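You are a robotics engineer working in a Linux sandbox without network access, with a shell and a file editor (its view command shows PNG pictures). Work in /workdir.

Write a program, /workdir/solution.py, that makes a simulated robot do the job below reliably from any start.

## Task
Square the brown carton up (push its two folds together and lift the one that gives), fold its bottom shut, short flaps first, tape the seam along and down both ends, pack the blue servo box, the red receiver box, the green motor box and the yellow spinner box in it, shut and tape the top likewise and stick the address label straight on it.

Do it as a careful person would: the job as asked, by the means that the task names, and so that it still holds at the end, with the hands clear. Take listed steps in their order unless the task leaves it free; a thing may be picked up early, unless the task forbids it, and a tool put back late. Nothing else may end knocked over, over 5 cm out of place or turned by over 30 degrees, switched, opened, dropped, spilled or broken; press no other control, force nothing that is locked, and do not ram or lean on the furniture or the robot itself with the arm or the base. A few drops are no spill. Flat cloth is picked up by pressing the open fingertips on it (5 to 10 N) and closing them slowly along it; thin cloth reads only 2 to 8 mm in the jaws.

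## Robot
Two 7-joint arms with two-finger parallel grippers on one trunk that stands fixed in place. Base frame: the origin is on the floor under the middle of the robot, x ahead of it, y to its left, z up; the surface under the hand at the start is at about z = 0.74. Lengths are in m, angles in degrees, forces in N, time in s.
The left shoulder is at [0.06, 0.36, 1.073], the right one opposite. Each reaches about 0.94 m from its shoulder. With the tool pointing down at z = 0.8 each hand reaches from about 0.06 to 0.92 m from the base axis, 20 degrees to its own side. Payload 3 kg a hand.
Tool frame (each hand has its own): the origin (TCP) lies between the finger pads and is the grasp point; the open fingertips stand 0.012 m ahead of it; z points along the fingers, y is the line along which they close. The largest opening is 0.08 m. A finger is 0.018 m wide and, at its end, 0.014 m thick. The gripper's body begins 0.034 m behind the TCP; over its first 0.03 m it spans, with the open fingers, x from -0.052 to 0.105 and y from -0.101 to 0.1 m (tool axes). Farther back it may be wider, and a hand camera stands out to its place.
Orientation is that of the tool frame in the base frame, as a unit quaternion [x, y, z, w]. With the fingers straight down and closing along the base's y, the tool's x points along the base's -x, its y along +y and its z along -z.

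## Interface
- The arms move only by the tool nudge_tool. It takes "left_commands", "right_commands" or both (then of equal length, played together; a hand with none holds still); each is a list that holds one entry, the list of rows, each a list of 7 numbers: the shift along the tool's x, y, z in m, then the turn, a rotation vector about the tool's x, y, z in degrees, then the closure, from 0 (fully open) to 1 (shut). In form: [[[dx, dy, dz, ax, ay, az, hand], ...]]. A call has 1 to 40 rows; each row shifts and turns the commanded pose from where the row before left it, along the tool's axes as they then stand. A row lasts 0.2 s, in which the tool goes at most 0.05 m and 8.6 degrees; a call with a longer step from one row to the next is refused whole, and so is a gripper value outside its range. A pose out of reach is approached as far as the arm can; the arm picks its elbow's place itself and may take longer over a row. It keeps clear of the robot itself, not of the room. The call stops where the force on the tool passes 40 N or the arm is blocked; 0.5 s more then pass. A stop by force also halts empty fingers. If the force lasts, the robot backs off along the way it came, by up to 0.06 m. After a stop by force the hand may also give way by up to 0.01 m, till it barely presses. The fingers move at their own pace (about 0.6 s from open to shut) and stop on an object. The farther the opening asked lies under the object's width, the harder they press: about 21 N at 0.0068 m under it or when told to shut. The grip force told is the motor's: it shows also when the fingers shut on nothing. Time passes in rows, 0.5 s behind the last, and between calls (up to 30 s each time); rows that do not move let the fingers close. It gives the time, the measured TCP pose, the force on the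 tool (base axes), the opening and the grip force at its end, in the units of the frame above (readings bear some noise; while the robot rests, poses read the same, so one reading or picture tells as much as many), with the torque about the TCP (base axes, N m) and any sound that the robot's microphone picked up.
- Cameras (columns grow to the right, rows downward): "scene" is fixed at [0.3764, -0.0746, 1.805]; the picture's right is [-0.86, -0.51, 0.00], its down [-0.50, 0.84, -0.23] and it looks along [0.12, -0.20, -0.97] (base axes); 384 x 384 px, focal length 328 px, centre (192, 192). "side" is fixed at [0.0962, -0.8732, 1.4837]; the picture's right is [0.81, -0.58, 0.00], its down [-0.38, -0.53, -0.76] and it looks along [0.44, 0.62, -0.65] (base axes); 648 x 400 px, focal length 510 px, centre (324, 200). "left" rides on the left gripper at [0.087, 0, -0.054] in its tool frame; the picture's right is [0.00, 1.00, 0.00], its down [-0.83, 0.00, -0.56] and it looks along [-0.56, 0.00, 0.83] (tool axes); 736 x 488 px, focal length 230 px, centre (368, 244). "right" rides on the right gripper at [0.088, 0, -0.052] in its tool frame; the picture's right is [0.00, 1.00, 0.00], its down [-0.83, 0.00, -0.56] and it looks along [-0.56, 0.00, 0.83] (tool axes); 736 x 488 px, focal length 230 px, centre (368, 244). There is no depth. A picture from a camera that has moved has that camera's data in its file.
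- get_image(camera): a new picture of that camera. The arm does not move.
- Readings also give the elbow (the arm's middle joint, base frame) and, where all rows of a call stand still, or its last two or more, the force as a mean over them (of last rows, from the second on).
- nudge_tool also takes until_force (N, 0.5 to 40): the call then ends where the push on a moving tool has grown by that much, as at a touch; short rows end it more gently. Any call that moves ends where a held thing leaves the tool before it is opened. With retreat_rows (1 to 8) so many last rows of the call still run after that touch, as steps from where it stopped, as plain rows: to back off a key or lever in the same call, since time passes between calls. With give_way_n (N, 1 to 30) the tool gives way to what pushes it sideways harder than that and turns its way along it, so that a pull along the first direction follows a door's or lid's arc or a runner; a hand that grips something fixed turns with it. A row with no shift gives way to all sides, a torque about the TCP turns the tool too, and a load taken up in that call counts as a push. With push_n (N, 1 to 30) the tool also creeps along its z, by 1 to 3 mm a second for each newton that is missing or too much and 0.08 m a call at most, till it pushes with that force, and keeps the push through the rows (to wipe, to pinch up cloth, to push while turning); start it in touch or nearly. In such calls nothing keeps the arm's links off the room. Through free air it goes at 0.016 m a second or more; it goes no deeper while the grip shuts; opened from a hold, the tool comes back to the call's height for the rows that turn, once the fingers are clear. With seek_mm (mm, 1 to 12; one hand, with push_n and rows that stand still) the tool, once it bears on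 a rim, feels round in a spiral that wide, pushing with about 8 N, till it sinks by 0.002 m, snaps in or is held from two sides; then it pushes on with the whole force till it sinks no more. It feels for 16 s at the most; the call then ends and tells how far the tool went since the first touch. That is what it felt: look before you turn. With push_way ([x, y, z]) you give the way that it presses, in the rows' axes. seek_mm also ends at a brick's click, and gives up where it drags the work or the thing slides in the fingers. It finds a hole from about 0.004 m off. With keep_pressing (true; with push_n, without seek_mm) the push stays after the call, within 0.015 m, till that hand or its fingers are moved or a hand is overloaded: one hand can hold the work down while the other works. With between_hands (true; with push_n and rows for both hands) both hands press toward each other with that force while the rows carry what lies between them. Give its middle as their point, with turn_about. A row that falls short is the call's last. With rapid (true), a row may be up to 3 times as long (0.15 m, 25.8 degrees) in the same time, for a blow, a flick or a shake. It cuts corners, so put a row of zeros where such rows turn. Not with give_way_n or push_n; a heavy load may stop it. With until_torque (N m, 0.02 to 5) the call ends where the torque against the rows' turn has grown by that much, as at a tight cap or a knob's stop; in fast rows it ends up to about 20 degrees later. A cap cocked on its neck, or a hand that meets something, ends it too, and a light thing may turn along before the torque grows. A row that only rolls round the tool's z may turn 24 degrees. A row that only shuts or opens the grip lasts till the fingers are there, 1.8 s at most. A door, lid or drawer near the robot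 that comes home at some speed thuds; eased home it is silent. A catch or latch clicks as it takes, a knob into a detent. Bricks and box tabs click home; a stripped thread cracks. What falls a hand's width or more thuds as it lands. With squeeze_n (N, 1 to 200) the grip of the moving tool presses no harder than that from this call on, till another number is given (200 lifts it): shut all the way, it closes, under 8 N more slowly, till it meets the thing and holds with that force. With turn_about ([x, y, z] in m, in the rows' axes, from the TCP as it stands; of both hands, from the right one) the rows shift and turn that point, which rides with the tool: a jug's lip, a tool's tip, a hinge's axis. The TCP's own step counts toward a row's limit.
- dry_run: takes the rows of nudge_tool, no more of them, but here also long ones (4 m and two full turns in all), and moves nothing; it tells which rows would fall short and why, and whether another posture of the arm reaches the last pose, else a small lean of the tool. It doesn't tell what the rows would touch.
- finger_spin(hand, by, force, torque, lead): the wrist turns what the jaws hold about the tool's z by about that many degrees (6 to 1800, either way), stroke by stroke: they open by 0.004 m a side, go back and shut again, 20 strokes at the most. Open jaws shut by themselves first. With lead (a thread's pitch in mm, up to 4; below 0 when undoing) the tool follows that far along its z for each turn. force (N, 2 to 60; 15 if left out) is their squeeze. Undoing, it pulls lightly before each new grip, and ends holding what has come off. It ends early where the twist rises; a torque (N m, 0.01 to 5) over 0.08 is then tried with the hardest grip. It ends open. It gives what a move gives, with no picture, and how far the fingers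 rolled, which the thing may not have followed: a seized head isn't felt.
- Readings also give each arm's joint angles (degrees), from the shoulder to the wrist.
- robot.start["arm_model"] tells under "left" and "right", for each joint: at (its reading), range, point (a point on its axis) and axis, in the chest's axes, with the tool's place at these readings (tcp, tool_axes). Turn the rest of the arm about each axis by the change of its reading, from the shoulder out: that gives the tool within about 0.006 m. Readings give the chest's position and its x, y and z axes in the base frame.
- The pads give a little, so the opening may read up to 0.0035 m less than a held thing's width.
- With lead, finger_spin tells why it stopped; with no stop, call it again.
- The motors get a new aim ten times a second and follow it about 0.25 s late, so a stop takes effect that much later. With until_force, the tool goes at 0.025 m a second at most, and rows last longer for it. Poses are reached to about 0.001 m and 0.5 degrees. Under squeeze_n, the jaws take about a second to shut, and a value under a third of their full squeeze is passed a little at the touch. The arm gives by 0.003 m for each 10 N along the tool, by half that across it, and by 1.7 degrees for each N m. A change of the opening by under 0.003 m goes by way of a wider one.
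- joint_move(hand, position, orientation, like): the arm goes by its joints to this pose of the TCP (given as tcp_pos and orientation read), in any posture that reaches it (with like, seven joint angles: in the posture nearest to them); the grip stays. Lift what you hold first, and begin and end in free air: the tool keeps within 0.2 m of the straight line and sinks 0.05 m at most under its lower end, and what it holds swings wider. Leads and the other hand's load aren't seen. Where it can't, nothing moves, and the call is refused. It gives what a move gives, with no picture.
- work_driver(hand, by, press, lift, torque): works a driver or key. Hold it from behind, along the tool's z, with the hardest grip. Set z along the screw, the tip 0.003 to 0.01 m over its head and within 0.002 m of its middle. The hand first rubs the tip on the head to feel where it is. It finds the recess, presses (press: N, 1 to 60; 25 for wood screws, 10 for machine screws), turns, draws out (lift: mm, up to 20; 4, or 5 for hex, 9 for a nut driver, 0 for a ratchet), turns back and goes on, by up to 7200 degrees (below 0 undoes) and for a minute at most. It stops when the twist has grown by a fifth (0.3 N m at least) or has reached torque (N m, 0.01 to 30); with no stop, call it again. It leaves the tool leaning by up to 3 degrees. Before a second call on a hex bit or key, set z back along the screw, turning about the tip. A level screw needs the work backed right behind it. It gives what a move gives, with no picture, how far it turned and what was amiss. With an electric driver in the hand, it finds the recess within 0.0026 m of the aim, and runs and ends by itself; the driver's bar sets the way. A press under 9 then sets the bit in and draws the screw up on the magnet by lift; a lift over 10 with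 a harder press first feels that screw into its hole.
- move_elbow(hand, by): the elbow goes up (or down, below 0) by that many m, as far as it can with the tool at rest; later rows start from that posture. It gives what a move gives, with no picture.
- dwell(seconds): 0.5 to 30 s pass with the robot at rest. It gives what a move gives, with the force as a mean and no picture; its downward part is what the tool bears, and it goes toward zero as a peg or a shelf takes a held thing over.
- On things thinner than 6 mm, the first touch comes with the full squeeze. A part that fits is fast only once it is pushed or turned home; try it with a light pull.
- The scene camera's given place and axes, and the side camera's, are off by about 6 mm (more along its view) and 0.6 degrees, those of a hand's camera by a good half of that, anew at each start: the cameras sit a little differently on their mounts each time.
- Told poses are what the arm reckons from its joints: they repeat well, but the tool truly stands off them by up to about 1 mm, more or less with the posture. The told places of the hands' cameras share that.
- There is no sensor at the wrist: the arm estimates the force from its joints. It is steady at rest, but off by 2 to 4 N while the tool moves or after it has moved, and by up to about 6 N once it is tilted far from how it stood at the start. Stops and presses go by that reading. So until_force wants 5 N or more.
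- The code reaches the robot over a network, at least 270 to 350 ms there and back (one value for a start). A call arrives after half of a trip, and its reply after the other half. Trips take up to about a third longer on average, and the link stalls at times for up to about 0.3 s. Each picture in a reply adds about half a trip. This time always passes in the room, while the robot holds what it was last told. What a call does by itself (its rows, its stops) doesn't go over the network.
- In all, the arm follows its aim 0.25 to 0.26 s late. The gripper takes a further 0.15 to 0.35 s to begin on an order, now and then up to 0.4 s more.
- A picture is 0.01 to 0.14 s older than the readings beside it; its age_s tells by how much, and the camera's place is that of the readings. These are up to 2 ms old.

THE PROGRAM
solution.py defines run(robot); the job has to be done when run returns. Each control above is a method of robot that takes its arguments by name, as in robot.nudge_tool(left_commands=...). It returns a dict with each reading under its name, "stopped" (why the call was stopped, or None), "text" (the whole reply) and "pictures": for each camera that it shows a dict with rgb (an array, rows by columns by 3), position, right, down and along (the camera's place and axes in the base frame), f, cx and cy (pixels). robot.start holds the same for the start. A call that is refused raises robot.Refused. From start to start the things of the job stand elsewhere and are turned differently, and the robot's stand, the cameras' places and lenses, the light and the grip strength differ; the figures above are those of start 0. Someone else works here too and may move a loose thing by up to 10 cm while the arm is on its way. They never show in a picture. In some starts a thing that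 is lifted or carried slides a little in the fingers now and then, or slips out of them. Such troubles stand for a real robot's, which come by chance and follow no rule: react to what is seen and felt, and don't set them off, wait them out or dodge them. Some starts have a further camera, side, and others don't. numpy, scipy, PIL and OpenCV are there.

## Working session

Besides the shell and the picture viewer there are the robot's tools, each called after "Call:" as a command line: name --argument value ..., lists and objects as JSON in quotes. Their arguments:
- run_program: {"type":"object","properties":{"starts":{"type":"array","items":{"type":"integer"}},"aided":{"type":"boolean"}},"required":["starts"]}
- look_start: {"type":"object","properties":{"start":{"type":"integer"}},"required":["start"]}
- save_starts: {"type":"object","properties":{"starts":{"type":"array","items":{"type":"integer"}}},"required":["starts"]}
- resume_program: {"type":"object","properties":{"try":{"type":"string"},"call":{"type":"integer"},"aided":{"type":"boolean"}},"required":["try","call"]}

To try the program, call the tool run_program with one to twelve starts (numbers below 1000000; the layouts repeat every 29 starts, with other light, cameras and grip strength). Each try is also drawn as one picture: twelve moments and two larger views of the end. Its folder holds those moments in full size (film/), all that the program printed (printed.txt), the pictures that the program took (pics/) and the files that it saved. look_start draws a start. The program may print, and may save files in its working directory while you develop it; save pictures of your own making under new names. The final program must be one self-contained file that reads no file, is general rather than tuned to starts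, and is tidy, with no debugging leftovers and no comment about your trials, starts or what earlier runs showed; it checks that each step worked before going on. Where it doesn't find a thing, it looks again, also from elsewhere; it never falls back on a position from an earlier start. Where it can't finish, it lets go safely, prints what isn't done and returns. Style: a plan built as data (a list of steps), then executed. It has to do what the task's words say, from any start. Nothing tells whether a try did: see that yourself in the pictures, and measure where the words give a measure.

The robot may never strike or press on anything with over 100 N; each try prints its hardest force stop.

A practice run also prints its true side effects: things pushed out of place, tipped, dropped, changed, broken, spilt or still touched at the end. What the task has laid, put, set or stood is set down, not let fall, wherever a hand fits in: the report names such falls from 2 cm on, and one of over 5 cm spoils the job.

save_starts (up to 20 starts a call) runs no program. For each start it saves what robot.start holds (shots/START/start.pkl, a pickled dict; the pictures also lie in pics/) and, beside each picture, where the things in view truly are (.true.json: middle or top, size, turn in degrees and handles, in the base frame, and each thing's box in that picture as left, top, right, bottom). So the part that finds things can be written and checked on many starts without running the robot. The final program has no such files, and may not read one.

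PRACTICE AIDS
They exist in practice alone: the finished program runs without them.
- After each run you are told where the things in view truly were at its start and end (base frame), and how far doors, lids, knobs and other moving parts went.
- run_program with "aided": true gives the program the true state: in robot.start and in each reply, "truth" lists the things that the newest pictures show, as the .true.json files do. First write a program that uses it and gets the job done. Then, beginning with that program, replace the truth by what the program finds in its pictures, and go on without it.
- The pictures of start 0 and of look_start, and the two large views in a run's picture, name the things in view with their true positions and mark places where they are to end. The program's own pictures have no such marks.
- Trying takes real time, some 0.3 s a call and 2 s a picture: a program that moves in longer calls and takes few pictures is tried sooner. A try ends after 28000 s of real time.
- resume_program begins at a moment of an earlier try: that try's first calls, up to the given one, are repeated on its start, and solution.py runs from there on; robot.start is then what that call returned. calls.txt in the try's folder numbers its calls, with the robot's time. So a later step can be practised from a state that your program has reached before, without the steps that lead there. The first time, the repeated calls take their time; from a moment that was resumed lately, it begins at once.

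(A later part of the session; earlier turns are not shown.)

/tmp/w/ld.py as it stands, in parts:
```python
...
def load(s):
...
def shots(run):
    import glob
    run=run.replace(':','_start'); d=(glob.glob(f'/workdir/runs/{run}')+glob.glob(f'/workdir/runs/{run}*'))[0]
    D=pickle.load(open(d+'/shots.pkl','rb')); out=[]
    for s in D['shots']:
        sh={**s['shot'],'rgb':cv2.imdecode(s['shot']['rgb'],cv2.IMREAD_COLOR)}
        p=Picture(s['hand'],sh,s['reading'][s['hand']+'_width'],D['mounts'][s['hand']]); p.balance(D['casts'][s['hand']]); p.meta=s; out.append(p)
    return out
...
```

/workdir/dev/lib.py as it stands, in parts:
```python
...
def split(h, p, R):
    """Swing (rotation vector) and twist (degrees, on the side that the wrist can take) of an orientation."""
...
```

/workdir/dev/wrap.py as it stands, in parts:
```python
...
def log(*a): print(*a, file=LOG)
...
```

Call:
run_program --starts '[4,8,12,14,19,25]' --aided true

```text
start 4: the program ran to its end; ended at 1273 s after 531 calls; force stops 0; side effects: none; picture: runs/057_start4/film.png
truly, at the start (base frame, m): blue servo box middle [0.671, -0.114, 0.754], turned 22.0 degrees; brown carton inside top [0.49, -0.384, 0.818], turned -77.0 degrees; red receiver box middle [0.479, -0.192, 0.752], turned -135.0 degrees; green motor box middle [0.59, -0.209, 0.76], turned 124.0 degrees; yellow spinner box middle [0.547, -0.111, 0.758], turned -78.0 degrees; address label middle [0.767, -0.169, 0.815], turned -92.0 degrees; brown carton left bottom flap middle [0.444, -0.364, 0.748], turned to 0.0 degrees (shut 90.0, open 0.0); brown carton front bottom flap middle [0.447, -0.394, 0.742], turned to 0.0 degrees (shut 90.0, open 0.0); brown carton back bottom flap middle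 [0.481, -0.54, 0.751], turned to 0.0 degrees (shut 90.0, open 0.0); brown carton left wall middle [0.527, -0.345, 0.748], turned to 2.0 degrees (shut 90.0, open 0.0); brown carton back wall middle [0.568, -0.52, 0.751], turned to 178.0 degrees (shut 90.0, open 0.0); red terry cloth middle [0.627, 0.204, 0.76], its own corners [[0.617, 0.229, 0.743], [0.731, 0.228, 0.743], [0.74, 0.2, 0.743], [0.545, 0.27, 0.743]], 26% lying open
truly, at the end (base frame, m): brown carton middle [0.546, -0.239, 0.792], turned 2.0 degrees; blue servo box middle [0.543, -0.278, 0.758], turned -178.0 degrees; brown carton inside top [0.549, -0.316, 0.748], turned 2.0 degrees; red receiver box middle [0.547, -0.354, 0.755], turned -177.0 degrees; green motor box middle [0.548, -0.357, 0.787], turned -176.0 degrees; yellow spinner box middle [0.546, -0.283, 0.79], turned -178.0 degrees; address label middle [0.542, -0.28, 0.845], turned -88.0 degrees; brown carton back top flap middle [0.545, -0.355, 0.843], turned to 89.9 degrees (shut 90.0, open 0.0); red tape gun middle [0.608, -0.721, 0.769], turned 32.0 degrees; brown carton back wall middle [0.547, -0.393, 0.792], turned to 87.9 degrees (shut 90.0, open 0.0); brown carton left top flap middle [0.478, -0.32, 0.839], turned to 90.0 degrees (shut 90.0, open 0.0); brown carton left wall middle [0.44, -0.321, 0.792], turned to 92.1 degrees (shut 90.0, open 0.0); brown carton right top flap middle [0.615, -0.312, 0.839], turned to 90.0 degrees (shut 90.0, open 0.0); brown carton front top flap middle [0.548, -0.277, 0.843], turned to 90.3 degrees (shut 90.0, open 0.0)
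truly, parts that move: brown carton left bottom flap turns from 90 (shut) to 0 (open) degrees: 0 at the start, 0 to 150.1 on the way, 89.7 at the end; brown carton front bottom flap turns from 90 (shut) to 0 (open) degrees: 0 at the start, 0 to 90.3 on the way, 90 at the end; brown carton back bottom flap turns from 90 (shut) to 0 (open) degrees: 0 at the start, 0 to 90.3 on the way, 90 at the end; brown carton left wall turns from 90 (shut) to 0 (open) degrees: 2 at the start, 2 to 134.8 on the way, 92.1 at the end; brown carton back wall turns from 90 (shut) to 0 (open) degrees: 178 at the start, 45.2 to 178 on the way, 87.9 at the end; brown carton back top flap turns from 90 (shut) to 0 (open) degrees: 0 at the start, -121.2 to 90.3 on the way, 89.9 at the end; brown carton front top flap turns from 90 (shut) to 0 (open) degrees: 0 at the start, -124.8 to 90.3 on the way, 90.3 at the end; brown carton left top flap turns from 90 (shut) to 0 (open) degrees: 0 at the start, -73.7 to 147.7 on the way, 90 at the end
While trying to bring the flat carton into reach: the carton seems to have moved
While trying to tape the bottom: the tape doesn't cover the seam and both ends
While trying to turn the carton over: the carton seems to have moved
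The carton is packed, taped and labelled.

start 8: the program ran to its end; ended at 1596 s after 680 calls; force stops 0; side effects: none; picture: runs/057_start8/film.png
truly, at the start (base frame, m): brown carton middle [0.471, -0.35, 0.742], turned -86.0 degrees; blue servo box middle [0.616, -0.161, 0.754], turned 106.0 degrees; brown carton inside top [0.427, -0.353, 0.818], turned -86.0 degrees; red receiver box middle [0.451, -0.147, 0.752], turned -100.0 degrees; green motor box middle [0.516, -0.065, 0.76], turned 0.0 degrees; yellow spinner box middle [0.648, -0.055, 0.758], turned 86.0 degrees; address label middle [0.764, -0.192, 0.815], turned -85.0 degrees; brown carton back bottom flap middle [0.394, -0.506, 0.751], turned to 0.0 degrees (shut 90.0, open 0.0); brown carton right bottom flap middle [0.4, -0.536, 0.744], turned to -0.0 degrees (shut 90.0, open 0.0); brown carton back wall middle [0.483, -0.499, 0.751], turned to 178.0 degrees (shut 90.0, open 0.0); brown carton right wall middle [0.485, -0.529, 0.744], turned to 2.0 degrees (shut 90.0, open 0.0); brown carton back top flap middle [0.571, -0.493, 0.751], turned to 0.0 degrees (shut 90.0, open 0.0); grey sock middle [0.705, 0.076, 0.771], its own corners (two of the hem, then the upper outer ends) [[0.659, 0.096, 0.743], [0.695, 0.056, 0.754], [0.713, 0.084, 0.741], [0.73, 0.131, 0.742]], the middle of its top edge [0.713, 0.089, 0.83], 22% lying open; grey sock middle [0.561, 0.08, 0.769], its own corners (two of the hem, then the upper outer ends) [[0.535, 0.045, 0.745], [0.59, 0.097, 0.749], [0.548, 0.116, 0.75], [0.593, 0.121, 0.75]], the middle of its top edge [0.559, 0.041, 0.775], 21% lying open; brown carton front bottom flap middle [0.383, -0.356, 0.742], turned to 0.0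 degrees (shut 90.0, open 0.0); brown carton left bottom flap middle [0.384, -0.326, 0.748], turned to 0.0 degrees (shut 90.0, open 0.0)
truly, at the end (base frame, m): brown carton middle [0.557, -0.245, 0.793], turned -5.0 degrees; blue servo box middle [0.549, -0.283, 0.758], turned -7.0 degrees; brown carton inside top [0.551, -0.322, 0.748], turned -5.0 degrees; red receiver box middle [0.544, -0.35, 0.755], turned 171.0 degrees; green motor box middle [0.543, -0.349, 0.787], turned -9.0 degrees; yellow spinner box middle [0.548, -0.284, 0.79], turned -90.0 degrees; address label middle [0.548, -0.289, 0.845], turned -96.0 degrees; brown carton back top flap middle [0.541, -0.36, 0.843], turned to 89.9 degrees (shut 90.0, open 0.0); brown carton back wall middle [0.538, -0.398, 0.792], turned to 87.7 degrees (shut 90.0, open 0.0); brown carton left top flap middle [0.479, -0.318, 0.839], turned to 89.9 degrees (shut 90.0, open 0.0); red tape gun middle [0.642, -0.736, 0.769], turned 15.0 degrees; yellow polishing cloth middle [0.383, 0.101, 0.763], its own corners [[0.463, 0.125, 0.743], [0.442, 0.051, 0.75], [0.402, 0.046, 0.741], [0.357, 0.184, 0.742]], 22% lying open; brown carton right top flap middle [0.616, -0.326, 0.839], turned to 89.9 degrees (shut 90.0, open 0.0); brown carton left wall middle [0.441, -0.313, 0.793], turned to 92.3 degrees (shut 90.0, open 0.0); brown carton front top flap middle [0.554, -0.283, 0.843], turned to 90.2 degrees (shut 90.0, open 0.0); red terry cloth middle [0.627, 0.254, 0.76], its own corners [[0.617, 0.279, 0.743], [0.731, 0.278, 0.743], [0.74, 0.25, 0.743], [0.544, 0.32, 0.743]], 26% lying open
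truly, parts that move: brown carton back bottom flap turns from 90 (shut) to 0 (open) degrees: 0 at the start, 0 to 90.3 on the way, 89.9 at the end; brown carton right bottom flap turns from 90 (shut) to 0 (open) degrees: -0 at the start, -0 to 150.3 on the way, 89.7 at the end; brown carton back wall turns from 90 (shut) to 0 (open) degrees: 178 at the start, 45 to 178 on the way, 87.7 at the end; brown carton right wall turns from 90 (shut) to 0 (open) degrees: 2 at the start, 2 to 135 on the way, 92.3 at the end; brown carton back top flap turns from 90 (shut) to 0 (open) degrees: 0 at the start, -121.2 to 90.3 on the way, 89.9 at the end; brown carton front bottom flap turns from 90 (shut) to 0 (open) degrees: 0 at the start, -0.1 to 90.3 on the way, 89.9 at the end; brown carton left bottom flap turns from 90 (shut) to 0 (open) degrees: 0 at the start, 0 to 149.4 on the way, 89.7 at the end; brown carton front top flap turns from 90 (shut) to 0 (open) degrees: 0 at the start, -123.9 to 90.3 on the way, 90.2 at the end
While trying to tape the bottom: the tape doesn't cover the seam and both ends
While trying to tape the bottom: the tape doesn't cover the seam and both ends
While trying to find the things again: left hand out of reach, approached as far as the arm can: row 2 (row 2: the arm would meet the other arm; short by 0.009 m and 0.0 degrees)
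While trying to pack the yellow spinner box: the carton seems to have moved
While trying to pack the yellow spinner box: the yellow box isn't where it was
While trying to tape the top: stopped in row 11 (right hand): the arm was blocked (arm near the robot's body); the commanded pose is now the measured one
The carton is packed, taped and labelled.

start 12: the program ran to its end; ended at 792 s after 336 calls; force stops 1, the hardest at 40 N; side effects: none; picture: runs/057_start12/film.png
truly, at the start (base frame, m): brown carton middle [0.672, -0.368, 0.742], turned -114.0 degrees; blue servo box middle [0.575, -0.089, 0.754], turned 75.0 degrees; brown carton inside top [0.631, -0.35, 0.818], turned -114.0 degrees; red receiver box middle [0.502, -0.121, 0.752], turned 1.0 degrees; green motor box middle [0.592, -0.18, 0.76], turned -123.0 degrees; yellow spinner box middle [0.525, -0.272, 0.758], turned 75.0 degrees; address label middle [0.838, -0.205, 0.815], turned -62.0 degrees; grey sock middle [0.661, 0.03, 0.769], its own corners (two of the hem, then the upper outer ends) [[0.635, -0.005, 0.745], [0.69, 0.047, 0.749], [0.648, 0.066, 0.75], [0.693, 0.071, 0.75]], the middle of its top edge [0.659, -0.009, 0.775], 21% lying open; yellow polishing cloth middle [0.483, 0.051, 0.763], its own corners [[0.563, 0.075, 0.743], [0.542, 0.001, 0.75], [0.502, -0.004, 0.741], [0.457, 0.134, 0.742]], 22% lying open; grey sock middle [0.805, 0.026, 0.771], its own corners (two of the hem, then the upper outer ends) [[0.759, 0.046, 0.743], [0.795, 0.006, 0.754], [0.813, 0.034, 0.741], [0.83, 0.081, 0.742]], the middle of its top edge [0.813, 0.039, 0.83], 22% lying open; brown carton back bottom flap middle [0.53, -0.468, 0.751], turned to 0.0 degrees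 (shut 90.0, open 0.0); brown carton right bottom flap middle [0.521, -0.498, 0.744], turned to -0.0 degrees (shut 90.0, open 0.0); red terry cloth middle [0.727, 0.204, 0.76], its own corners [[0.717, 0.229, 0.743], [0.831, 0.228, 0.743], [0.84, 0.2, 0.743], [0.645, 0.27, 0.743]], 26% lying open; brown carton back wall middle [0.611, -0.505, 0.751], turned to 178.0 degrees (shut 90.0, open 0.0); brown carton left bottom flap middle [0.607, -0.306, 0.748], turned to 0.0 degrees (shut 90.0, open 0.0); brown carton right wall middle [0.599, -0.532, 0.744], turned to 2.0 degrees (shut 90.0, open 0.0)
truly, at the end (base frame, m): brown carton middle [0.551, -0.228, 0.866], turned -180.0 degrees; blue servo box middle [0.71, -0.088, 0.754], turned 99.0 degrees; brown carton inside top [0.551, -0.305, 0.911], turned -180.0 degrees; red receiver box middle [0.74, -0.176, 0.752], turned 90.0 degrees; green motor box middle [0.492, -0.726, 0.76], turned -90.0 degrees; yellow spinner box middle [0.657, -0.821, 0.758], turned -1.0 degrees; address label middle [0.838, -0.205, 0.815], turned -62.0 degrees; brown carton back bottom flap middle [0.55, -0.351, 0.94], turned to 53.2 degrees (shut 90.0, open 0.0); brown carton back wall middle [0.55, -0.382, 0.866], turned to 90.8 degrees (shut 90.0, open 0.0); brown carton right bottom flap middle [0.482, -0.306, 0.914], turned to 89.5 degrees (shut 90.0, open 0.0); brown carton right wall middle [0.443, -0.306, 0.866], turned to 89.2 degrees (shut 90.0, open 0.0); brown carton left bottom flap middle [0.619, -0.304, 0.914], turned to 88.8 degrees (shut 90.0, open 0.0); brown carton front bottom flap middle [0.551, -0.259, 0.94], turned to 53.3 degrees (shut 90.0, open 0.0); brown carton back top flap middle [0.55, -0.382, 0.778],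 turned to 0.6 degrees (shut 90.0, open 0.0); red tape gun middle [0.673, -0.721, 0.769], turned 15.0 degrees; brown carton left wall middle [0.657, -0.305, 0.866], turned to 89.2 degrees (shut 90.0, open 0.0)
truly, parts that move: brown carton back bottom flap turns from 90 (shut) to 0 (open) degrees: 0 at the start, 0 to 90.3 on the way, 53.2 at the end; brown carton right bottom flap turns from 90 (shut) to 0 (open) degrees: -0 at the start, -0 to 151.6 on the way, 89.5 at the end; brown carton back wall turns from 90 (shut) to 0 (open) degrees: 178 at the start, 45 to 178 on the way, 90.8 at the end; brown carton left bottom flap turns from 90 (shut) to 0 (open) degrees: 0 at the start, 0 to 150.5 on the way, 88.8 at the end; brown carton right wall turns from 90 (shut) to 0 (open) degrees: 2 at the start, 2 to 135 on the way, 89.2 at the end; brown carton back top flap turns from 90 (shut) to 0 (open) degrees: 0 at the start, 0 to 0.9 on the way, 0.6 at the end; brown carton right top flap turns from 90 (shut) to 0 (open) degrees: -0 at the start, -0 to -0 on the way, -0 at the end; brown carton front bottom flap turns from 90 (shut) to 0 (open) degrees: 0 at the start, 0 to 90.3 on the way, 53.3 at the end
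While trying to square the carton up: the carton isn't square
While trying to tape the bottom: the hand met something at the tape gun
While trying to tape the bottom: the hand met something at the tape gun
While trying to find the things again: stopped in row 1 (right hand): the force on the tool passed its limit at 40 N (the readings are from after the stop); the commanded pose is now the measured one
While trying to tape the bottom: the hand met something at the tape gun
While trying to tape the bottom: the hand met something at the tape gun
Not done: tape the bottom; turn the carton over; spread the top's long flaps; spread the top's short flaps; pack the blue servo box; pack the red receiver box; pack the green motor box; pack the yellow spinner box; fold the top's short flaps; fold the top's long flaps; tape the top; take the label; stick the label on; clear the hands

start 14: the program ran to its end; ended at 1342 s after 532 calls; force stops 0; side effects: none; picture: runs/057_start14/film.png
truly, at the start (base frame, m): brown carton middle [0.563, -0.267, 0.742], turned -77.0 degrees; blue servo box middle [0.438, -0.101, 0.754], turned -88.0 degrees; brown carton inside top [0.519, -0.277, 0.818], turned -77.0 degrees; red receiver box middle [0.419, -0.017, 0.752], turned 176.0 degrees; green motor box middle [0.551, -0.091, 0.76], turned 64.0 degrees; yellow spinner box middle [0.581, -0.01, 0.758], turned 1.0 degrees; address label middle [0.752, -0.133, 0.815], turned -92.0 degrees; brown carton back bottom flap middle [0.51, -0.433, 0.751], turned to 0.0 degrees (shut 90.0, open 0.0); brown carton back wall middle [0.597, -0.413, 0.751], turned to 178.0 degrees (shut 90.0, open 0.0); brown carton right bottom flap middle [0.521, -0.462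, 0.744], turned to -0.0 degrees (shut 90.0, open 0.0); brown carton front bottom flap middle [0.476, -0.287, 0.742], turned to 0.0 degrees (shut 90.0, open 0.0); brown carton right wall middle [0.604, -0.443, 0.744], turned to 2.0 degrees (shut 90.0, open 0.0); brown carton left bottom flap middle [0.473, -0.257, 0.748], turned to 0.0 degrees (shut 90.0, open 0.0); brown carton left wall middle [0.556, -0.238, 0.748], turned to 2.0 degrees (shut 90.0, open 0.0); brown carton back top flap middle [0.683, -0.393, 0.751], turned to 0.0 degrees (shut 90.0, open 0.0); brown carton right top flap middle [0.686, -0.423, 0.744], turned to -0.0 degrees (shut 90.0, open 0.0)
truly, at the end (base frame, m): brown carton middle [0.549, -0.23, 0.792], turned -1.0 degrees; blue servo box middle [0.547, -0.274, 0.758], turned 90.0 degrees; brown carton inside top [0.548, -0.306, 0.748], turned -1.0 degrees; red receiver box middle [0.545, -0.343, 0.755], turned 179.0 degrees; green motor box middle [0.545, -0.354, 0.787], turned -1.0 degrees; yellow spinner box middle [0.547, -0.276, 0.789], turned 178.0 degrees; address label middle [0.542, -0.272, 0.845], turned -91.0 degrees; red tape gun middle [0.562, -0.709, 0.769], turned -2.0 degrees; brown carton back top flap middle [0.543, -0.345, 0.843], turned to 89.9 degrees (shut 90.0, open 0.0); yellow polishing cloth middle [0.383, 0.151, 0.763], its own corners [[0.462, 0.175, 0.743], [0.442, 0.101, 0.75], [0.401, 0.096, 0.741], [0.357, 0.234, 0.742]], 22% lying open; brown carton back wall middle [0.543, -0.383, 0.792], turned to 88.2 degrees (shut 90.0, open 0.0); brown carton left top flap middle [0.477, -0.307, 0.839], turned to 90.0 degrees (shut 90.0, open 0.0); brown carton left wall middle [0.439, -0.305, 0.792], turned to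 91.8 degrees (shut 90.0, open 0.0); brown carton right top flap middle [0.615, -0.306, 0.839], turned to 90.0 degrees (shut 90.0, open 0.0); red terry cloth middle [0.627, 0.304, 0.76], its own corners [[0.617, 0.329, 0.743], [0.731, 0.328, 0.743], [0.74, 0.3, 0.743], [0.544, 0.37, 0.743]], 26% lying open; brown carton front top flap middle [0.549, -0.268, 0.843], turned to 90.3 degrees (shut 90.0, open 0.0)
truly, parts that move: brown carton back bottom flap turns from 90 (shut) to 0 (open) degrees: 0 at the start, 0 to 90.3 on the way, 90 at the end; brown carton back wall turns from 90 (shut) to 0 (open) degrees: 178 at the start, 45 to 178 on the way, 88.2 at the end; brown carton right bottom flap turns from 90 (shut) to 0 (open) degrees: -0 at the start, -0 to 152.3 on the way, 89.7 at the end; brown carton front bottom flap turns from 90 (shut) to 0 (open) degrees: 0 at the start, 0 to 90.3 on the way, 90 at the end; brown carton right wall turns from 90 (shut) to 0 (open) degrees: 2 at the start, 2 to 135 on the way, 91.8 at the end; brown carton left bottom flap turns from 90 (shut) to 0 (open) degrees: 0 at the start, 0 to 149.8 on the way, 89.7 at the end; brown carton left wall turns from 90 (shut) to 0 (open) degrees: 2 at the start, 2 to 135 on the way, 91.8 at the end; brown carton back top flap turns from 90 (shut) to 0 (open) degrees: 0 at the start, -120 to 90.3 on the way, 89.9 at the end
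While trying to bring the flat carton into reach: the carton seems to have moved
While trying to tape the bottom: the tape doesn't cover the seam and both ends
While trying to stick the label on: right hand out of reach, approached as far as the arm can: row 2 (row 2: joint 6 at its end (1 is at the shoulder); short by 0.003 m and 0.0 degrees)
While trying to find the things again: right hand out of reach, approached as far as the arm can: row 2 (row 2: joint 1, 3 at its end (1 is at the shoulder); short by 0.013 m and 3.0 degrees)
While trying to find the things again: right hand out of reach, approached as far as the arm can: row 2 (row 2: joint 1, 3 at its end (1 is at the shoulder); short by 0.009 m and 2.0 degrees)
The carton is packed, taped and labelled.

start 19: the program ran to its end; ended at 1174 s after 469 calls; force stops 0; side effects: none; picture: runs/057_start19/film.png
truly, at the start (base frame, m): brown carton middle [0.698, -0.278, 0.742], turned -100.0 degrees; blue servo box middle [0.699, -0.025, 0.754], turned -161.0 degrees; brown carton inside top [0.654, -0.27, 0.818], turned -100.0 degrees; red receiver box middle [0.524, -0.048, 0.752], turned 58.0 degrees; green motor box middle [0.794, -0.011, 0.76], turned -60.0 degrees; yellow spinner box middle [0.612, -0.065, 0.758], turned -83.0 degrees; address label middle [0.871, -0.133, 0.815], turned -92.0 degrees; yellow polishing cloth middle [0.483, 0.151, 0.763], its own corners [[0.562, 0.175, 0.743], [0.542, 0.101, 0.75], [0.501, 0.096, 0.741], [0.457, 0.234, 0.742]], 22% lying open; brown carton back bottom flap middle [0.585, -0.41, 0.751], turned to 0.0 degrees (shut 90.0, open 0.0); brown carton right bottom flap middle [0.584, -0.441, 0.744], turned to -0.0 degrees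 (shut 90.0, open 0.0); brown carton back wall middle [0.673, -0.425, 0.751], turned to 178.0 degrees (shut 90.0, open 0.0); grey sock middle [0.661, 0.13, 0.769], its own corners (two of the hem, then the upper outer ends) [[0.635, 0.095, 0.745], [0.69, 0.147, 0.749], [0.648, 0.166, 0.75], [0.693, 0.171, 0.75]], the middle of its top edge [0.659, 0.091, 0.775], 21% lying open; brown carton right wall middle [0.668, -0.455, 0.744], turned to 2.0 degrees (shut 90.0, open 0.0); brown carton front bottom flap middle [0.611, -0.263, 0.742], turned to 0.0 degrees (shut 90.0, open 0.0); brown carton left bottom flap middle [0.62, -0.234, 0.748], turned to 0.0 degrees (shut 90.0, open 0.0); brown carton back top flap middle [0.76, -0.44, 0.751], turned to 0.0 degrees (shut 90.0, open 0.0)
truly, at the end (base frame, m): brown carton middle [0.558, -0.225, 0.792], turned 0.0 degrees; blue servo box middle [0.556, -0.272, 0.759], turned -91.0 degrees; brown carton inside top [0.558, -0.302, 0.748], turned 0.0 degrees; red receiver box middle [0.554, -0.339, 0.755], turned 180.0 degrees; green motor box middle [0.554, -0.343, 0.787], turned 180.0 degrees; yellow spinner box middle [0.558, -0.274, 0.791], turned 90.0 degrees; address label middle [0.549, -0.265, 0.845], turned -90.0 degrees; brown carton back top flap middle [0.551, -0.341, 0.843], turned to 89.9 degrees (shut 90.0, open 0.0); brown carton back wall middle [0.551, -0.379, 0.792], turned to 87.7 degrees (shut 90.0, open 0.0); red tape gun middle [0.655, -0.703, 0.769], turned 4.0 degrees; yellow polishing cloth middle [0.483, 0.151, 0.763], its own corners [[0.562, 0.175, 0.743], [0.542, 0.101, 0.75], [0.501, 0.096, 0.741], [0.457, 0.234, 0.742]], 22% lying open; brown carton left top flap middle [0.486, -0.303,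 0.839], turned to 90.0 degrees (shut 90.0, open 0.0); brown carton left wall middle [0.448, -0.302, 0.792], turned to 92.3 degrees (shut 90.0, open 0.0); brown carton right top flap middle [0.623, -0.301, 0.839], turned to 90.0 degrees (shut 90.0, open 0.0)
truly, parts that move: brown carton back bottom flap turns from 90 (shut) to 0 (open) degrees: 0 at the start, 0 to 90.3 on the way, 90 at the end; brown carton right bottom flap turns from 90 (shut) to 0 (open) degrees: -0 at the start, -0 to 150.1 on the way, 89.7 at the end; brown carton back wall turns from 90 (shut) to 0 (open) degrees: 178 at the start, 45 to 178 on the way, 87.7 at the end; brown carton right wall turns from 90 (shut) to 0 (open) degrees: 2 at the start, 2 to 135 on the way, 92.3 at the end; brown carton front bottom flap turns from 90 (shut) to 0 (open) degrees: 0 at the start, 0 to 90.3 on the way, 90 at the end; brown carton left bottom flap turns from 90 (shut) to 0 (open) degrees: 0 at the start, 0 to 151.3 on the way, 89.7 at the end; brown carton back top flap turns from 90 (shut) to 0 (open) degrees: 0 at the start, -120.8 to 90.3 on the way, 89.9 at the end; brown carton right top flap turns from 90 (shut) to 0 (open) degrees: -0 at the start, -24.4 to 151 on the way, 90 at the end
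While trying to square the carton up: the carton isn't square
While trying to stick the label on: right hand out of reach, approached as far as the arm can: row 3 (row 3: joint 6 at its end (1 is at the shoulder); short by 0.006 m and 0.0 degrees)
While trying to find the things again: right hand out of reach, approached as far as the arm can: row 2 (row 2: joint 1, 3 at its end (1 is at the shoulder); short by 0.028 m and 7.0 degrees)
While trying to find the things again: right hand out of reach, approached as far as the arm can: row 2 (row 2: joint 1, 3 at its end (1 is at the shoulder); short by 0.009 m and 2.0 degrees)
While trying to stick the label on: right hand out of reach, approached as far as the arm can: row 3 (row 3: joint 6 at its end (1 is at the shoulder); short by 0.006 m and 0.0 degrees)
The carton is packed, taped and labelled.

start 25: the program ran to its end; ended at 303 s after 133 calls; force stops 0; side effects: none; picture: runs/057_start25/film.png
truly, at the start (base frame, m): brown carton middle [0.734, -0.263, 0.742], turned -77.0 degrees; blue servo box middle [0.561, -0.169, 0.754], turned -17.0 degrees; brown carton inside top [0.691, -0.274, 0.818], turned -77.0 degrees; red receiver box middle [0.734, -0.078, 0.752], turned 61.0 degrees; green motor box middle [0.646, -0.105, 0.76], turned 180.0 degrees; yellow spinner box middle [0.823, 0.005, 0.758], turned 123.0 degrees; address label middle [0.877, -0.129, 0.815], turned -72.0 degrees; brown carton back bottom flap middle [0.682, -0.43, 0.751], turned to 0.0 degrees (shut 90.0, open 0.0); yellow polishing cloth middle [0.483, 0.151, 0.763], its own corners [[0.562, 0.175, 0.743], [0.542, 0.101, 0.75], [0.501, 0.096, 0.741], [0.457, 0.234, 0.742]], 22% lying open; brown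 carton front bottom flap middle [0.648, -0.284, 0.742], turned to 0.0 degrees (shut 90.0, open 0.0); brown carton left bottom flap middle [0.645, -0.253, 0.748], turned to 0.0 degrees (shut 90.0, open 0.0); brown carton back wall middle [0.769, -0.409, 0.751], turned to 178.0 degrees (shut 90.0, open 0.0); brown carton left wall middle [0.727, -0.234, 0.748], turned to 2.0 degrees (shut 90.0, open 0.0); grey sock middle [0.661, 0.13, 0.769], its own corners (two of the hem, then the upper outer ends) [[0.635, 0.095, 0.745], [0.69, 0.147, 0.749], [0.648, 0.166, 0.75], [0.693, 0.171, 0.75]], the middle of its top edge [0.659, 0.091, 0.775], 21% lying open; brown carton back top flap middle [0.855, -0.389, 0.751], turned to 0.0 degrees (shut 90.0, open 0.0); red tape gun middle [0.704, -0.701, 0.769], turned -2.0 degrees
truly, at the end (base frame, m): brown carton middle [0.734, -0.263, 0.742], turned -77.0 degrees; blue servo box middle [0.666, -0.009, 0.754], turned 0.0 degrees; brown carton inside top [0.691, -0.274, 0.818], turned -77.0 degrees; red receiver box middle [0.734, -0.078, 0.752], turned 61.0 degrees; green motor box middle [0.646, -0.105, 0.76], turned 180.0 degrees; yellow spinner box middle [0.875, -0.015, 0.758], turned 118.0 degrees; address label middle [0.877, -0.129, 0.815], turned -72.0 degrees; yellow polishing cloth middle [0.483, 0.151, 0.763], its own corners [[0.562, 0.175, 0.743], [0.542, 0.101, 0.75], [0.501, 0.096, 0.741], [0.457, 0.234, 0.742]], 22% lying open; red tape gun middle [0.704, -0.701, 0.769], turned -2.0 degrees
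truly, parts that move: brown carton back bottom flap turns from 90 (shut) to 0 (open) degrees: 0 at the start, 0 to 0 on the way, 0 at the end; brown carton front bottom flap turns from 90 (shut) to 0 (open) degrees: 0 at the start, 0 to 0 on the way, 0 at the end; brown carton left bottom flap turns from 90 (shut) to 0 (open) degrees: 0 at the start, 0 to 0 on the way, 0 at the end; brown carton back wall turns from 90 (shut) to 0 (open) degrees: 178 at the start, 178 to 178 on the way, 178 at the end; brown carton left wall turns from 90 (shut) to 0 (open) degrees: 2 at the start, 2 to 2 on the way, 2 at the end; brown carton back top flap turns from 90 (shut) to 0 (open) degrees: 0 at the start, 0 to 0 on the way, 0 at the end; brown carton right bottom flap turns from 90 (shut) to 0 (open) degrees: -0 at the start, -0 to -0 on the way, -0 at the end; brown carton right wall turns from 90 (shut) to 0 (open) degrees: 2 at the start, 2 to 2 on the way, 2 at the end
While trying to make room: the yellow box isn't where it was
While trying to make room: left hand out of reach, approached as far as the arm can: row 1 (row 1: joint 7 at its end (1 is at the shoulder); short by 0.009 m and 0.0 degrees)
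While trying to make room: left hand out of reach, approached as far as the arm can: row 1 (row 1: joint 7 at its end (1 is at the shoulder); short by 0.008 m and 0.0 degrees)
While trying to make room: left hand out of reach, approached as far as the arm can: row 1 (row 1: joint 7 at its end (1 is at the shoulder); short by 0.009 m and 0.0 degrees)
While trying to make room: left hand out of reach, approached as far as the arm can: row 1 (row 1: joint 7 at its end (1 is at the shoulder); short by 0.009 m and 0.0 degrees)
Not done: make room; bring the flat carton into reach; square the carton up; stand it bottom up; fold the bottom's short flaps; turn it lengthwise; fold the bottom's long flaps; tape the bottom; turn the carton over; spread the top's long flaps; spread the top's short flaps; pack the blue servo box; pack the red receiver box; pack the green motor box; pack the yellow spinner box; fold the top's short flaps; fold the top's long flaps; tape the top; take the label; stick the label on; clear the hands
```

```bash
cd /workdir; for s in 4 8 12 14 19 25; do echo "#### $s"; grep -E "^====|TROUBLE|TAPE|BAD|peak [0-9]{2}" runs/057_start$s/log.txt | sed -E 's/ after call / c/; s/ cpu.*//' | cut -c1-110 | grep -B1 -E "TROUBLE|TAPE|BAD|peak [3-9][0-9]" | grep -v '^--'; done
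```

```text
#### 4
==== 2 bring the flat carton into reach c54
   TROUBLE Trouble('the carton seems to have moved')
==== 8 tape the bottom c147
   TAPE [1.  0.9 0. ]
   TROUBLE Trouble("the tape doesn't cover the seam and both ends")
==== 8 tape the bottom c225
   TAPE [1.  0.9 0. ]
   TAPE [1.  0.9 1. ]
==== 9 turn the carton over c286
   TROUBLE Trouble('the carton seems to have moved')
==== 18 tape the top c447
   TAPE [1. 1. 1.]
#### 8
==== 8 tape the bottom c94
   TAPE [0.56 1.   0.  ]
   TROUBLE Trouble("the tape doesn't cover the seam and both ends")
==== 99 find the things again c152
   SEE 557,-304 y1.6 a85,84,82,89 sk-0 q0.60 err 1.0,3.5 y0.6 true 90,90,90,90 BAD
==== 8 tape the bottom c172
   TAPE [0.56 1.   0.  ]
   SEE 559,-303 y2.4 a85,90,84,87 sk-1 q0.59 err 0.8,3.5 y0.4 true 90,90,90,90 BAD
   TAPE [0.56 1.   1.  ]
   TROUBLE Trouble("the tape doesn't cover the seam and both ends")
==== 99 find the things again c233
   TROUBLE OutOfReach('left hand out of reach, approached as far as the arm can: row 2 (row 2: the arm would m
==== 99 find the things again c237
   SEE 559,-303 y2.3 a85,90,82,86 sk-0 q0.58 err 0.9,3.7 y0.3 true 90,90,90,90 BAD
==== 8 tape the bottom c257
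   TAPE [0.56 1.   1.  ]
   SEE 561,-300 y3.1 a85,85,84,87 sk-0 q0.57 err 1.1,4.0 y0.1 true 90,90,90,90 BAD
   TAPE [1. 1. 1.]
==== 15 pack the yellow spinner box c409
   TROUBLE Trouble('the carton seems to have moved')
==== 15 pack the yellow spinner box c446
   TROUBLE Trouble("the yellow box isn't where it was")
==== 18 tape the top c517
   TROUBLE Trouble("stopped in row 11 (right hand): the arm was blocked (arm near the robot's body); the comma
==== 18 tape the top c582
   TAPE [1.  0.4 1. ]
   TAPE [1. 1. 1.]
#### 12
==== 3 square the carton up c80
   TROUBLE Trouble("the carton isn't square")
==== 8 tape the bottom c174
   TROUBLE Trouble('the hand met something at the tape gun')
==== 8 tape the bottom c210
   TROUBLE Trouble('the hand met something at the tape gun')
==== 99 find the things again c234
   TROUBLE Trouble('stopped in row 1 (right hand): the force on the tool passed its limit at 40 N (the reading
==== 8 tape the bottom c260
   TROUBLE Trouble('the hand met something at the tape gun')
==== 8 tape the bottom c307
   TROUBLE Trouble('the hand met something at the tape gun')
#### 14
==== 2 bring the flat carton into reach c26
   TROUBLE Trouble('the carton seems to have moved')
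==== 8 tape the bottom c119
   SEE 555,-314 y-1.4 a85,91,89,87 sk2 q0.53 err -0.3,-1.0 y-2.4 true 90,90,90,90 BAD
   TAPE [1. 0. 1.]
   TROUBLE Trouble("the tape doesn't cover the seam and both ends")
==== 99 find the things again c189
   SEE 555,-315 y-1.6 a86,91,91,85 sk2 q0.55 err -0.9,-2.1 y-2.6 true 90,90,90,90 BAD
==== 8 tape the bottom c209
   TAPE [1. 0. 1.]
   TAPE [1.  1.  0.9]
==== 18 tape the top c419
   TAPE [1. 1. 1.]
==== 20 stick the label on c485
   TROUBLE OutOfReach('right hand out of reach, approached as far as the arm can: row 2 (row 2: joint 6 at its
==== 99 find the things again c489
   TROUBLE OutOfReach('right hand out of reach, approached as far as the arm can: row 2 (row 2: joint 1, 3 at 
==== 99 find the things again c496
   TROUBLE OutOfReach('right hand out of reach, approached as far as the arm can: row 2 (row 2: joint 1, 3 at 
#### 19
==== 3 square the carton up c52
   TROUBLE Trouble("the carton isn't square")
==== 8 tape the bottom c150
   TAPE [1. 1. 1.]
==== 18 tape the top c347
   TAPE [1. 1. 1.]
==== 20 stick the label on c413
   TROUBLE OutOfReach('right hand out of reach, approached as far as the arm can: row 3 (row 3: joint 6 at its
==== 99 find the things again c417
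   TROUBLE OutOfReach('right hand out of reach, approached as far as the arm can: row 2 (row 2: joint 1, 3 at 
==== 99 find the things again c424
   TROUBLE OutOfReach('right hand out of reach, approached as far as the arm can: row 2 (row 2: joint 1, 3 at 
==== 20 stick the label on c439
   TROUBLE OutOfReach('right hand out of reach, approached as far as the arm can: row 3 (row 3: joint 6 at its
#### 25
==== 1 make room c12
   TROUBLE Trouble("the yellow box isn't where it was")
==== 1 make room c48
   TROUBLE OutOfReach('left hand out of reach, approached as far as the arm can: row 1 (row 1: joint 7 at its 
==== 1 make room c73
   TROUBLE OutOfReach('left hand out of reach, approached as far as the arm can: row 1 (row 1: joint 7 at its 
==== 1 make room c98
   TROUBLE OutOfReach('left hand out of reach, approached as far as the arm can: row 1 (row 1: joint 7 at its 
==== 1 make room c123
   TROUBLE OutOfReach('left hand out of reach, approached as far as the arm can: row 1 (row 1: joint 7 at its 
```

View /workdir/runs/057_start4/film.png

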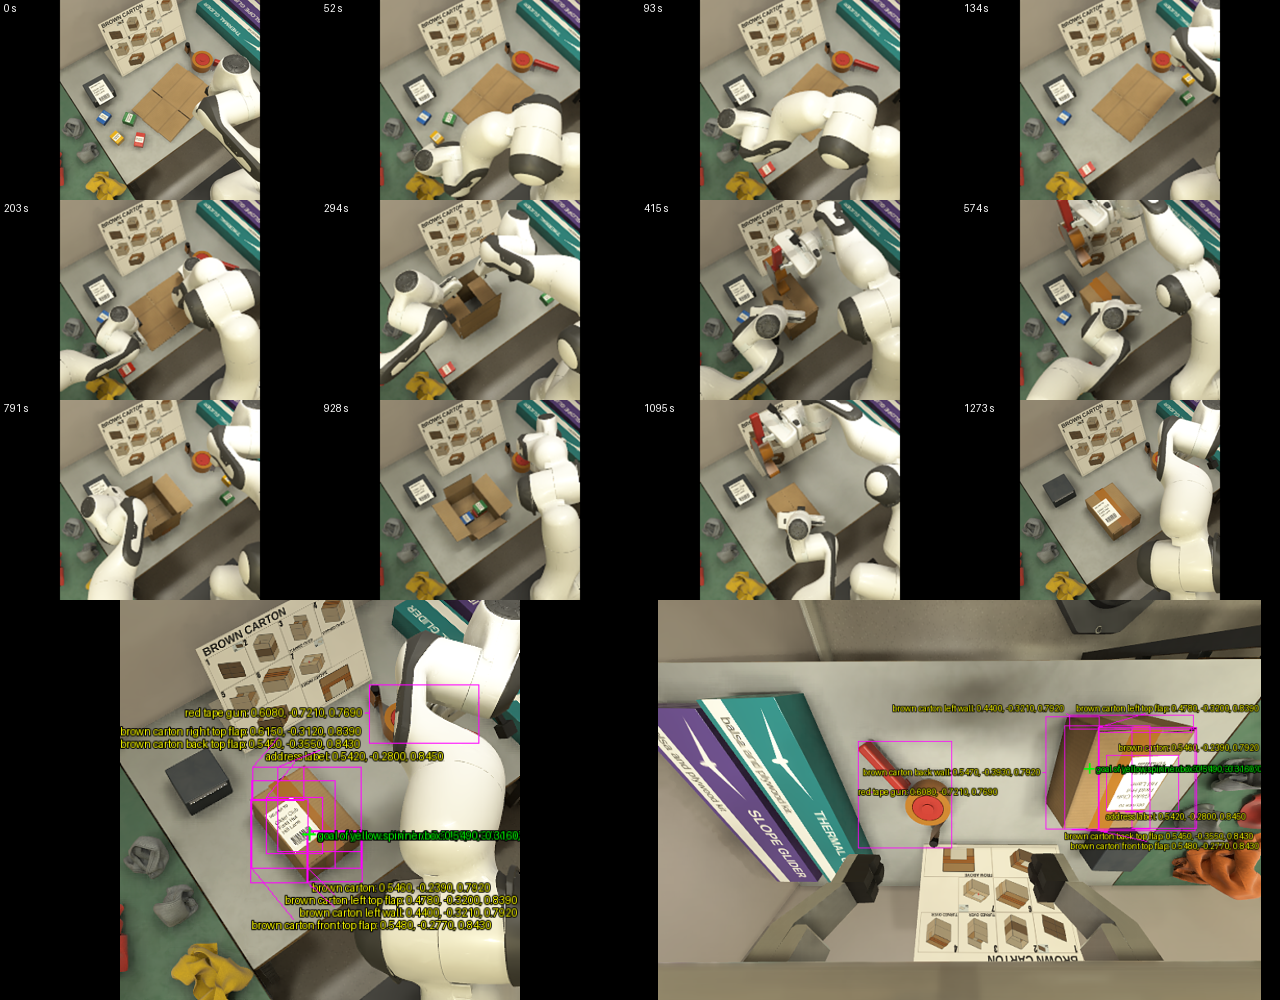

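```bash
cd /workdir; cat > /tmp/w/l <<'E'
#!/bin/bash
# l RUN:START FROMCALL TOCALL
r=${1/:/_start}; d=/workdir/runs/$r; [ -d $d ] || d=$(ls -d /workdir/runs/$r* | head -1)
awk -v a="$2" -v b="$3" '/^\[/{n=substr($1,2)+0} n>=a && n<=b' $d/log.txt | { [ -n "$Q" ] && cat || sed -E 's/ q-?[0-9]+(,-?[0-9]+){6}//g'; } | sed -E 's/ nudge / /; s/; the commanded pose is now the measured one//' | { [ -n "$T" ] && cat || sed -E 's/(add|blu|gre|red|yel)\[[^]]*\] //g'; } | cut -c1-${W:-170}
E
chmod +x /tmp/w/l; /tmp/w/l 057:4 160 204; python3 - <<'E'
import pickle
for s in (4,8,14):
    D=pickle.load(open(f'/workdir/runs/057_start{s}/shots.pkl','rb'))
    print(s,[(x['n'],x['hand'][0]) for x in D['shots'] if x['who'].startswith('is_taped')])
E
```

```text
[160] home_in:1324 t378 |R 576,-761,777 F-1,-0,2 w56.1
[161] grip_gun:1630 t380 |R 575,-761,778 F-2,-0,1 w21.9 ## gun[607,-720,769 y32 t0] 
[162] get_i take_gun:1652 ## gun[608,-720,769 y32 t0] 
   SLIDE red 1.2,0.0 -0.9 q0.93
[163] take_gun:1653 t383 |R 576,-760,807 F0,0,-4 w21.9 ## gun[608,-720,798 y32 t0] 
[164] take_gun:1654 t385 |R 576,-761,1027 F-0,-0,-3 w21.9 ## gun[609,-720,1018 y32 t0] 
[165] tape:1701 t392 |R 772,-318,1206 F1,-1,-2 w21.9 ## gun[780,-309,1155 y179 t90] 
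   SLIDE red -3.7,-0.5 0.7 q0.93
[167] tape:1702 t396 |R 792,-318,1030 F2,0,-2 w21.9 ## gun[789,-310,979 y-179 t89] 
   SLIDE red -3.8,-0.0 0.6 q0.94
[169] tape:1702 t399 |R 777,-317,1044 F6,-0,-4 w21.9 ## C[554,-233,866 y180 t90] gun[776,-309,992 y-178 t89] 
[170] get_i tape:1702 ## gun[776,-309,993 y-178 t89] 
   SLIDE red -4.0,-0.3 0.8 q0.94
[171] tape:1702 t402 |R 778,-317,1080 F4,-1,-3 w21.9 ## C[553,-233,866 y180 t90] gun[776,-310,1028 y-178 t89] 
   SLIDE red -3.9,-0.7 0.9 q0.94
[173] tape:1702 t407 |R 737,-317,1108 F3,-0,-3 w21.9 ## C[554,-233,866 y180 t90] gun[745,-309,1058 y-174 t89] 
[174] get_i tape:1702 ## gun[745,-309,1058 y-175 t89] 
   SLIDE red -4.2,-0.2 0.9 q0.95
[175] tape:1702 t412 |R 619,-316,1123 F3,0,6 w21.9 <heard: rip, rip, rip, rip> ## Bt=0 gun[640,-308,1075 y-9 t89] 
[176] tape:1703 t415 |L 502,-226,998 F0,-2,0 w24.0 ## Ft=2 gun[640,-308,1075 y-8 t89] 
[177] tape:1705 t418 |L 564,-242,943 F-1,-1,-0 w0.0
[178] tape:1706 t419 |L 565,-242,932 F-3,-1,9 w0.0 ## Ft=1 gun[640,-308,1075 y-9 t89] 
   SLIDE red -4.2,-0.6 0.6 q0.94
[180] tape:1707 t426 |R 388,-316,1111 F2,1,5 w21.9 <heard: rip, rip, rip, rip> ## C[553,-233,866 y180 t90] gun[428,-308,1078 y-1 t90] 
[181] get_i tape:1707 ## C[554,-233,866 y180 t90] Rw=92 
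   SLIDE red -3.4,-1.0 0.6 q0.97
[182] tape:1707 t432 |R 322,-315,1064 F-3,0,-1 w22.0 <heard: rip> ## C[557,-232,866 y-179 t90] Ft=2 gun[370,-307,1044 y-1 t90] 
[183] tape:1707 t437 |R 281,-315,1010 F-6,-1,-1 w22.1 ## C[560,-232,866 y-178 t90] gun[333,-307,1007 y-1 t90] 
   SLIDE red -1.2,-1.5 0.3 q0.96
[185] tape:1707 t440 |R 284,-315,972 F-5,-2,0 w22.1 <heard: rip> ## C[562,-232,866 y-177 t90] gun[335,-306,970 y-1 t90] 
   SLIDE red -0.3,-1.5 0.2 q0.88
[187] tape:1707 t447 |R 356,-315,1042 F0,0,-2 w22.0 ## Ft=1 gun[398,-307,1011 y-1 t90] 
   SLIDE red -0.5,-2.0 0.1 q0.87
[189] tape:1707 t450 |R 312,-315,1043 F2,0,-2 w22.0 ## gun[354,-306,1012 y-1 t90] 
   SLIDE red -2.4,-1.3 0.5 q0.93
[191] tape:1707 t453 |R 323,-315,1152 F1,0,-4 w21.9 <heard: snap> ## C[562,-233,866 y-177 t90] gun[361,-307,1117 y-1 t90] 
[192] tape:1708 t456 |L 564,-93,1082 F-0,-3,-2 w0.0 ## C[561,-230,866 y-177 t90] Ft=2 gun[361,-307,1117 y-1 t89] 
[193] return_gun:1661 t459 |R 323,-315,1152 F2,0,-2 w21.9
[194] return_gun:1662 t462 |R 418,-549,1150 F2,0,-2 w21.9 ## gun[456,-541,1115 y-1 t90] 
[195] return_gun:1663 t469 |R 575,-760,1028 F-1,0,-3 w21.9 ## gun[608,-719,1019 y31 t0] 
[196] return_gun:1664 t471 |R 574,-759,807 F-0,-0,-3 w21.9 ## gun[606,-719,798 y31 t0] 
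[197] return_gun:1665 t473 |R 573,-759,778 F0,-1,-1 w21.9 ## gun[606,-719,769 y31 t0] 
[198] return_gun:1667 t475 |R 573,-759,777 F-0,-1,2 w55.9
[199] return_gun:1669 t478 |R 573,-759,926 F-0,-1,-1 w55.9
[200] see_carton:1300 t481 |L 520,-198,1054 F-1,-1,-2 w79.8 |R 607,-420,1054 F0,-0,1 w79.9 ## Bt=1 
   SEE 569,-308 y2.5 a86,85,92,82 sk1 q0.62 err 0.1,-1.2 y-0.5 true 90,90,90,90
[203] is_taped:1714 t486 |L 448,-296,1012 F1,-1,2 w79.8 |R 689,-319,1011 F0,-2,1 w79.9
   TAPE [1.  0.9 0. ]
   TROUBLE Trouble("the tape doesn't cover the seam and both ends")
   peak 12 
==== 99 find the things again after call 205 cpu 34
4 [(204, 'l'), (205, 'r'), (227, 'l'), (228, 'r'), (285, 'l'), (286, 'r'), (504, 'l'), (505, 'r')]
8 [(151, 'l'), (152, 'r'), (174, 'l'), (175, 'r'), (232, 'l'), (233, 'r'), (259, 'l'), (260, 'r'), (317, 'l'), (318, 'r'), (584, 'l'), (585, 'r'), (642, 'l'), (643, 'r')]
14 [(188, 'l'), (189, 'r'), (211, 'l'), (212, 'r'), (281, 'l'), (282, 'r'), (476, 'l'), (477, 'r')]
```

```bash
cd /tmp/w; cat > m2.py <<'E'
import sys,pickle,glob,cv2,numpy as np
# m2.py cols scale run:start:n[:x0,y0,x1,y1] ...
cols=int(sys.argv[1]); sc=float(sys.argv[2]); ims=[]; C={}
for a in sys.argv[3:]:
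    r,s,n,*crop=a.split(':'); d=glob.glob(f'/workdir/runs/{r}_start{s}')+glob.glob(f'/workdir/runs/{r}_start{s}_*'); d=d[0]
    if d not in C: C[d]=pickle.load(open(d+'/shots.pkl','rb'))
    x=next(x for x in C[d]['shots'] if x['n']==int(n)); im=cv2.imdecode(x['shot']['rgb'],cv2.IMREAD_COLOR)[...,::-1].copy()
    if crop: x0,y0,x1,y1=map(int,crop[0].split(',')); im=im[y0:y1,x0:x1]
    im=cv2.resize(im,None,fx=sc,fy=sc,interpolation=cv2.INTER_AREA if sc<1 else cv2.INTER_CUBIC)
    cv2.putText(im,f'{s}:{n}',(5,18),0,0.6,(255,0,255),2); ims.append(im)
while len(ims)%cols: ims.append(ims[0]*0)
cv2.imwrite('/tmp/w/o.png',np.vstack([np.hstack(ims[i:i+cols]) for i in range(0,len(ims),cols)]))
E
c=218,60,518,400; python3 m2.py 4 1 057:4:204:$c 057:4:205:$c 057:4:285:$c 057:4:286:$c 057:8:151:$c 057:8:152:$c 057:8:232:$c 057:8:233:$c 057:14:188:$c 057:14:189:$c 057:14:281:$c 057:14:282:$c
```

```text
(no output)
```

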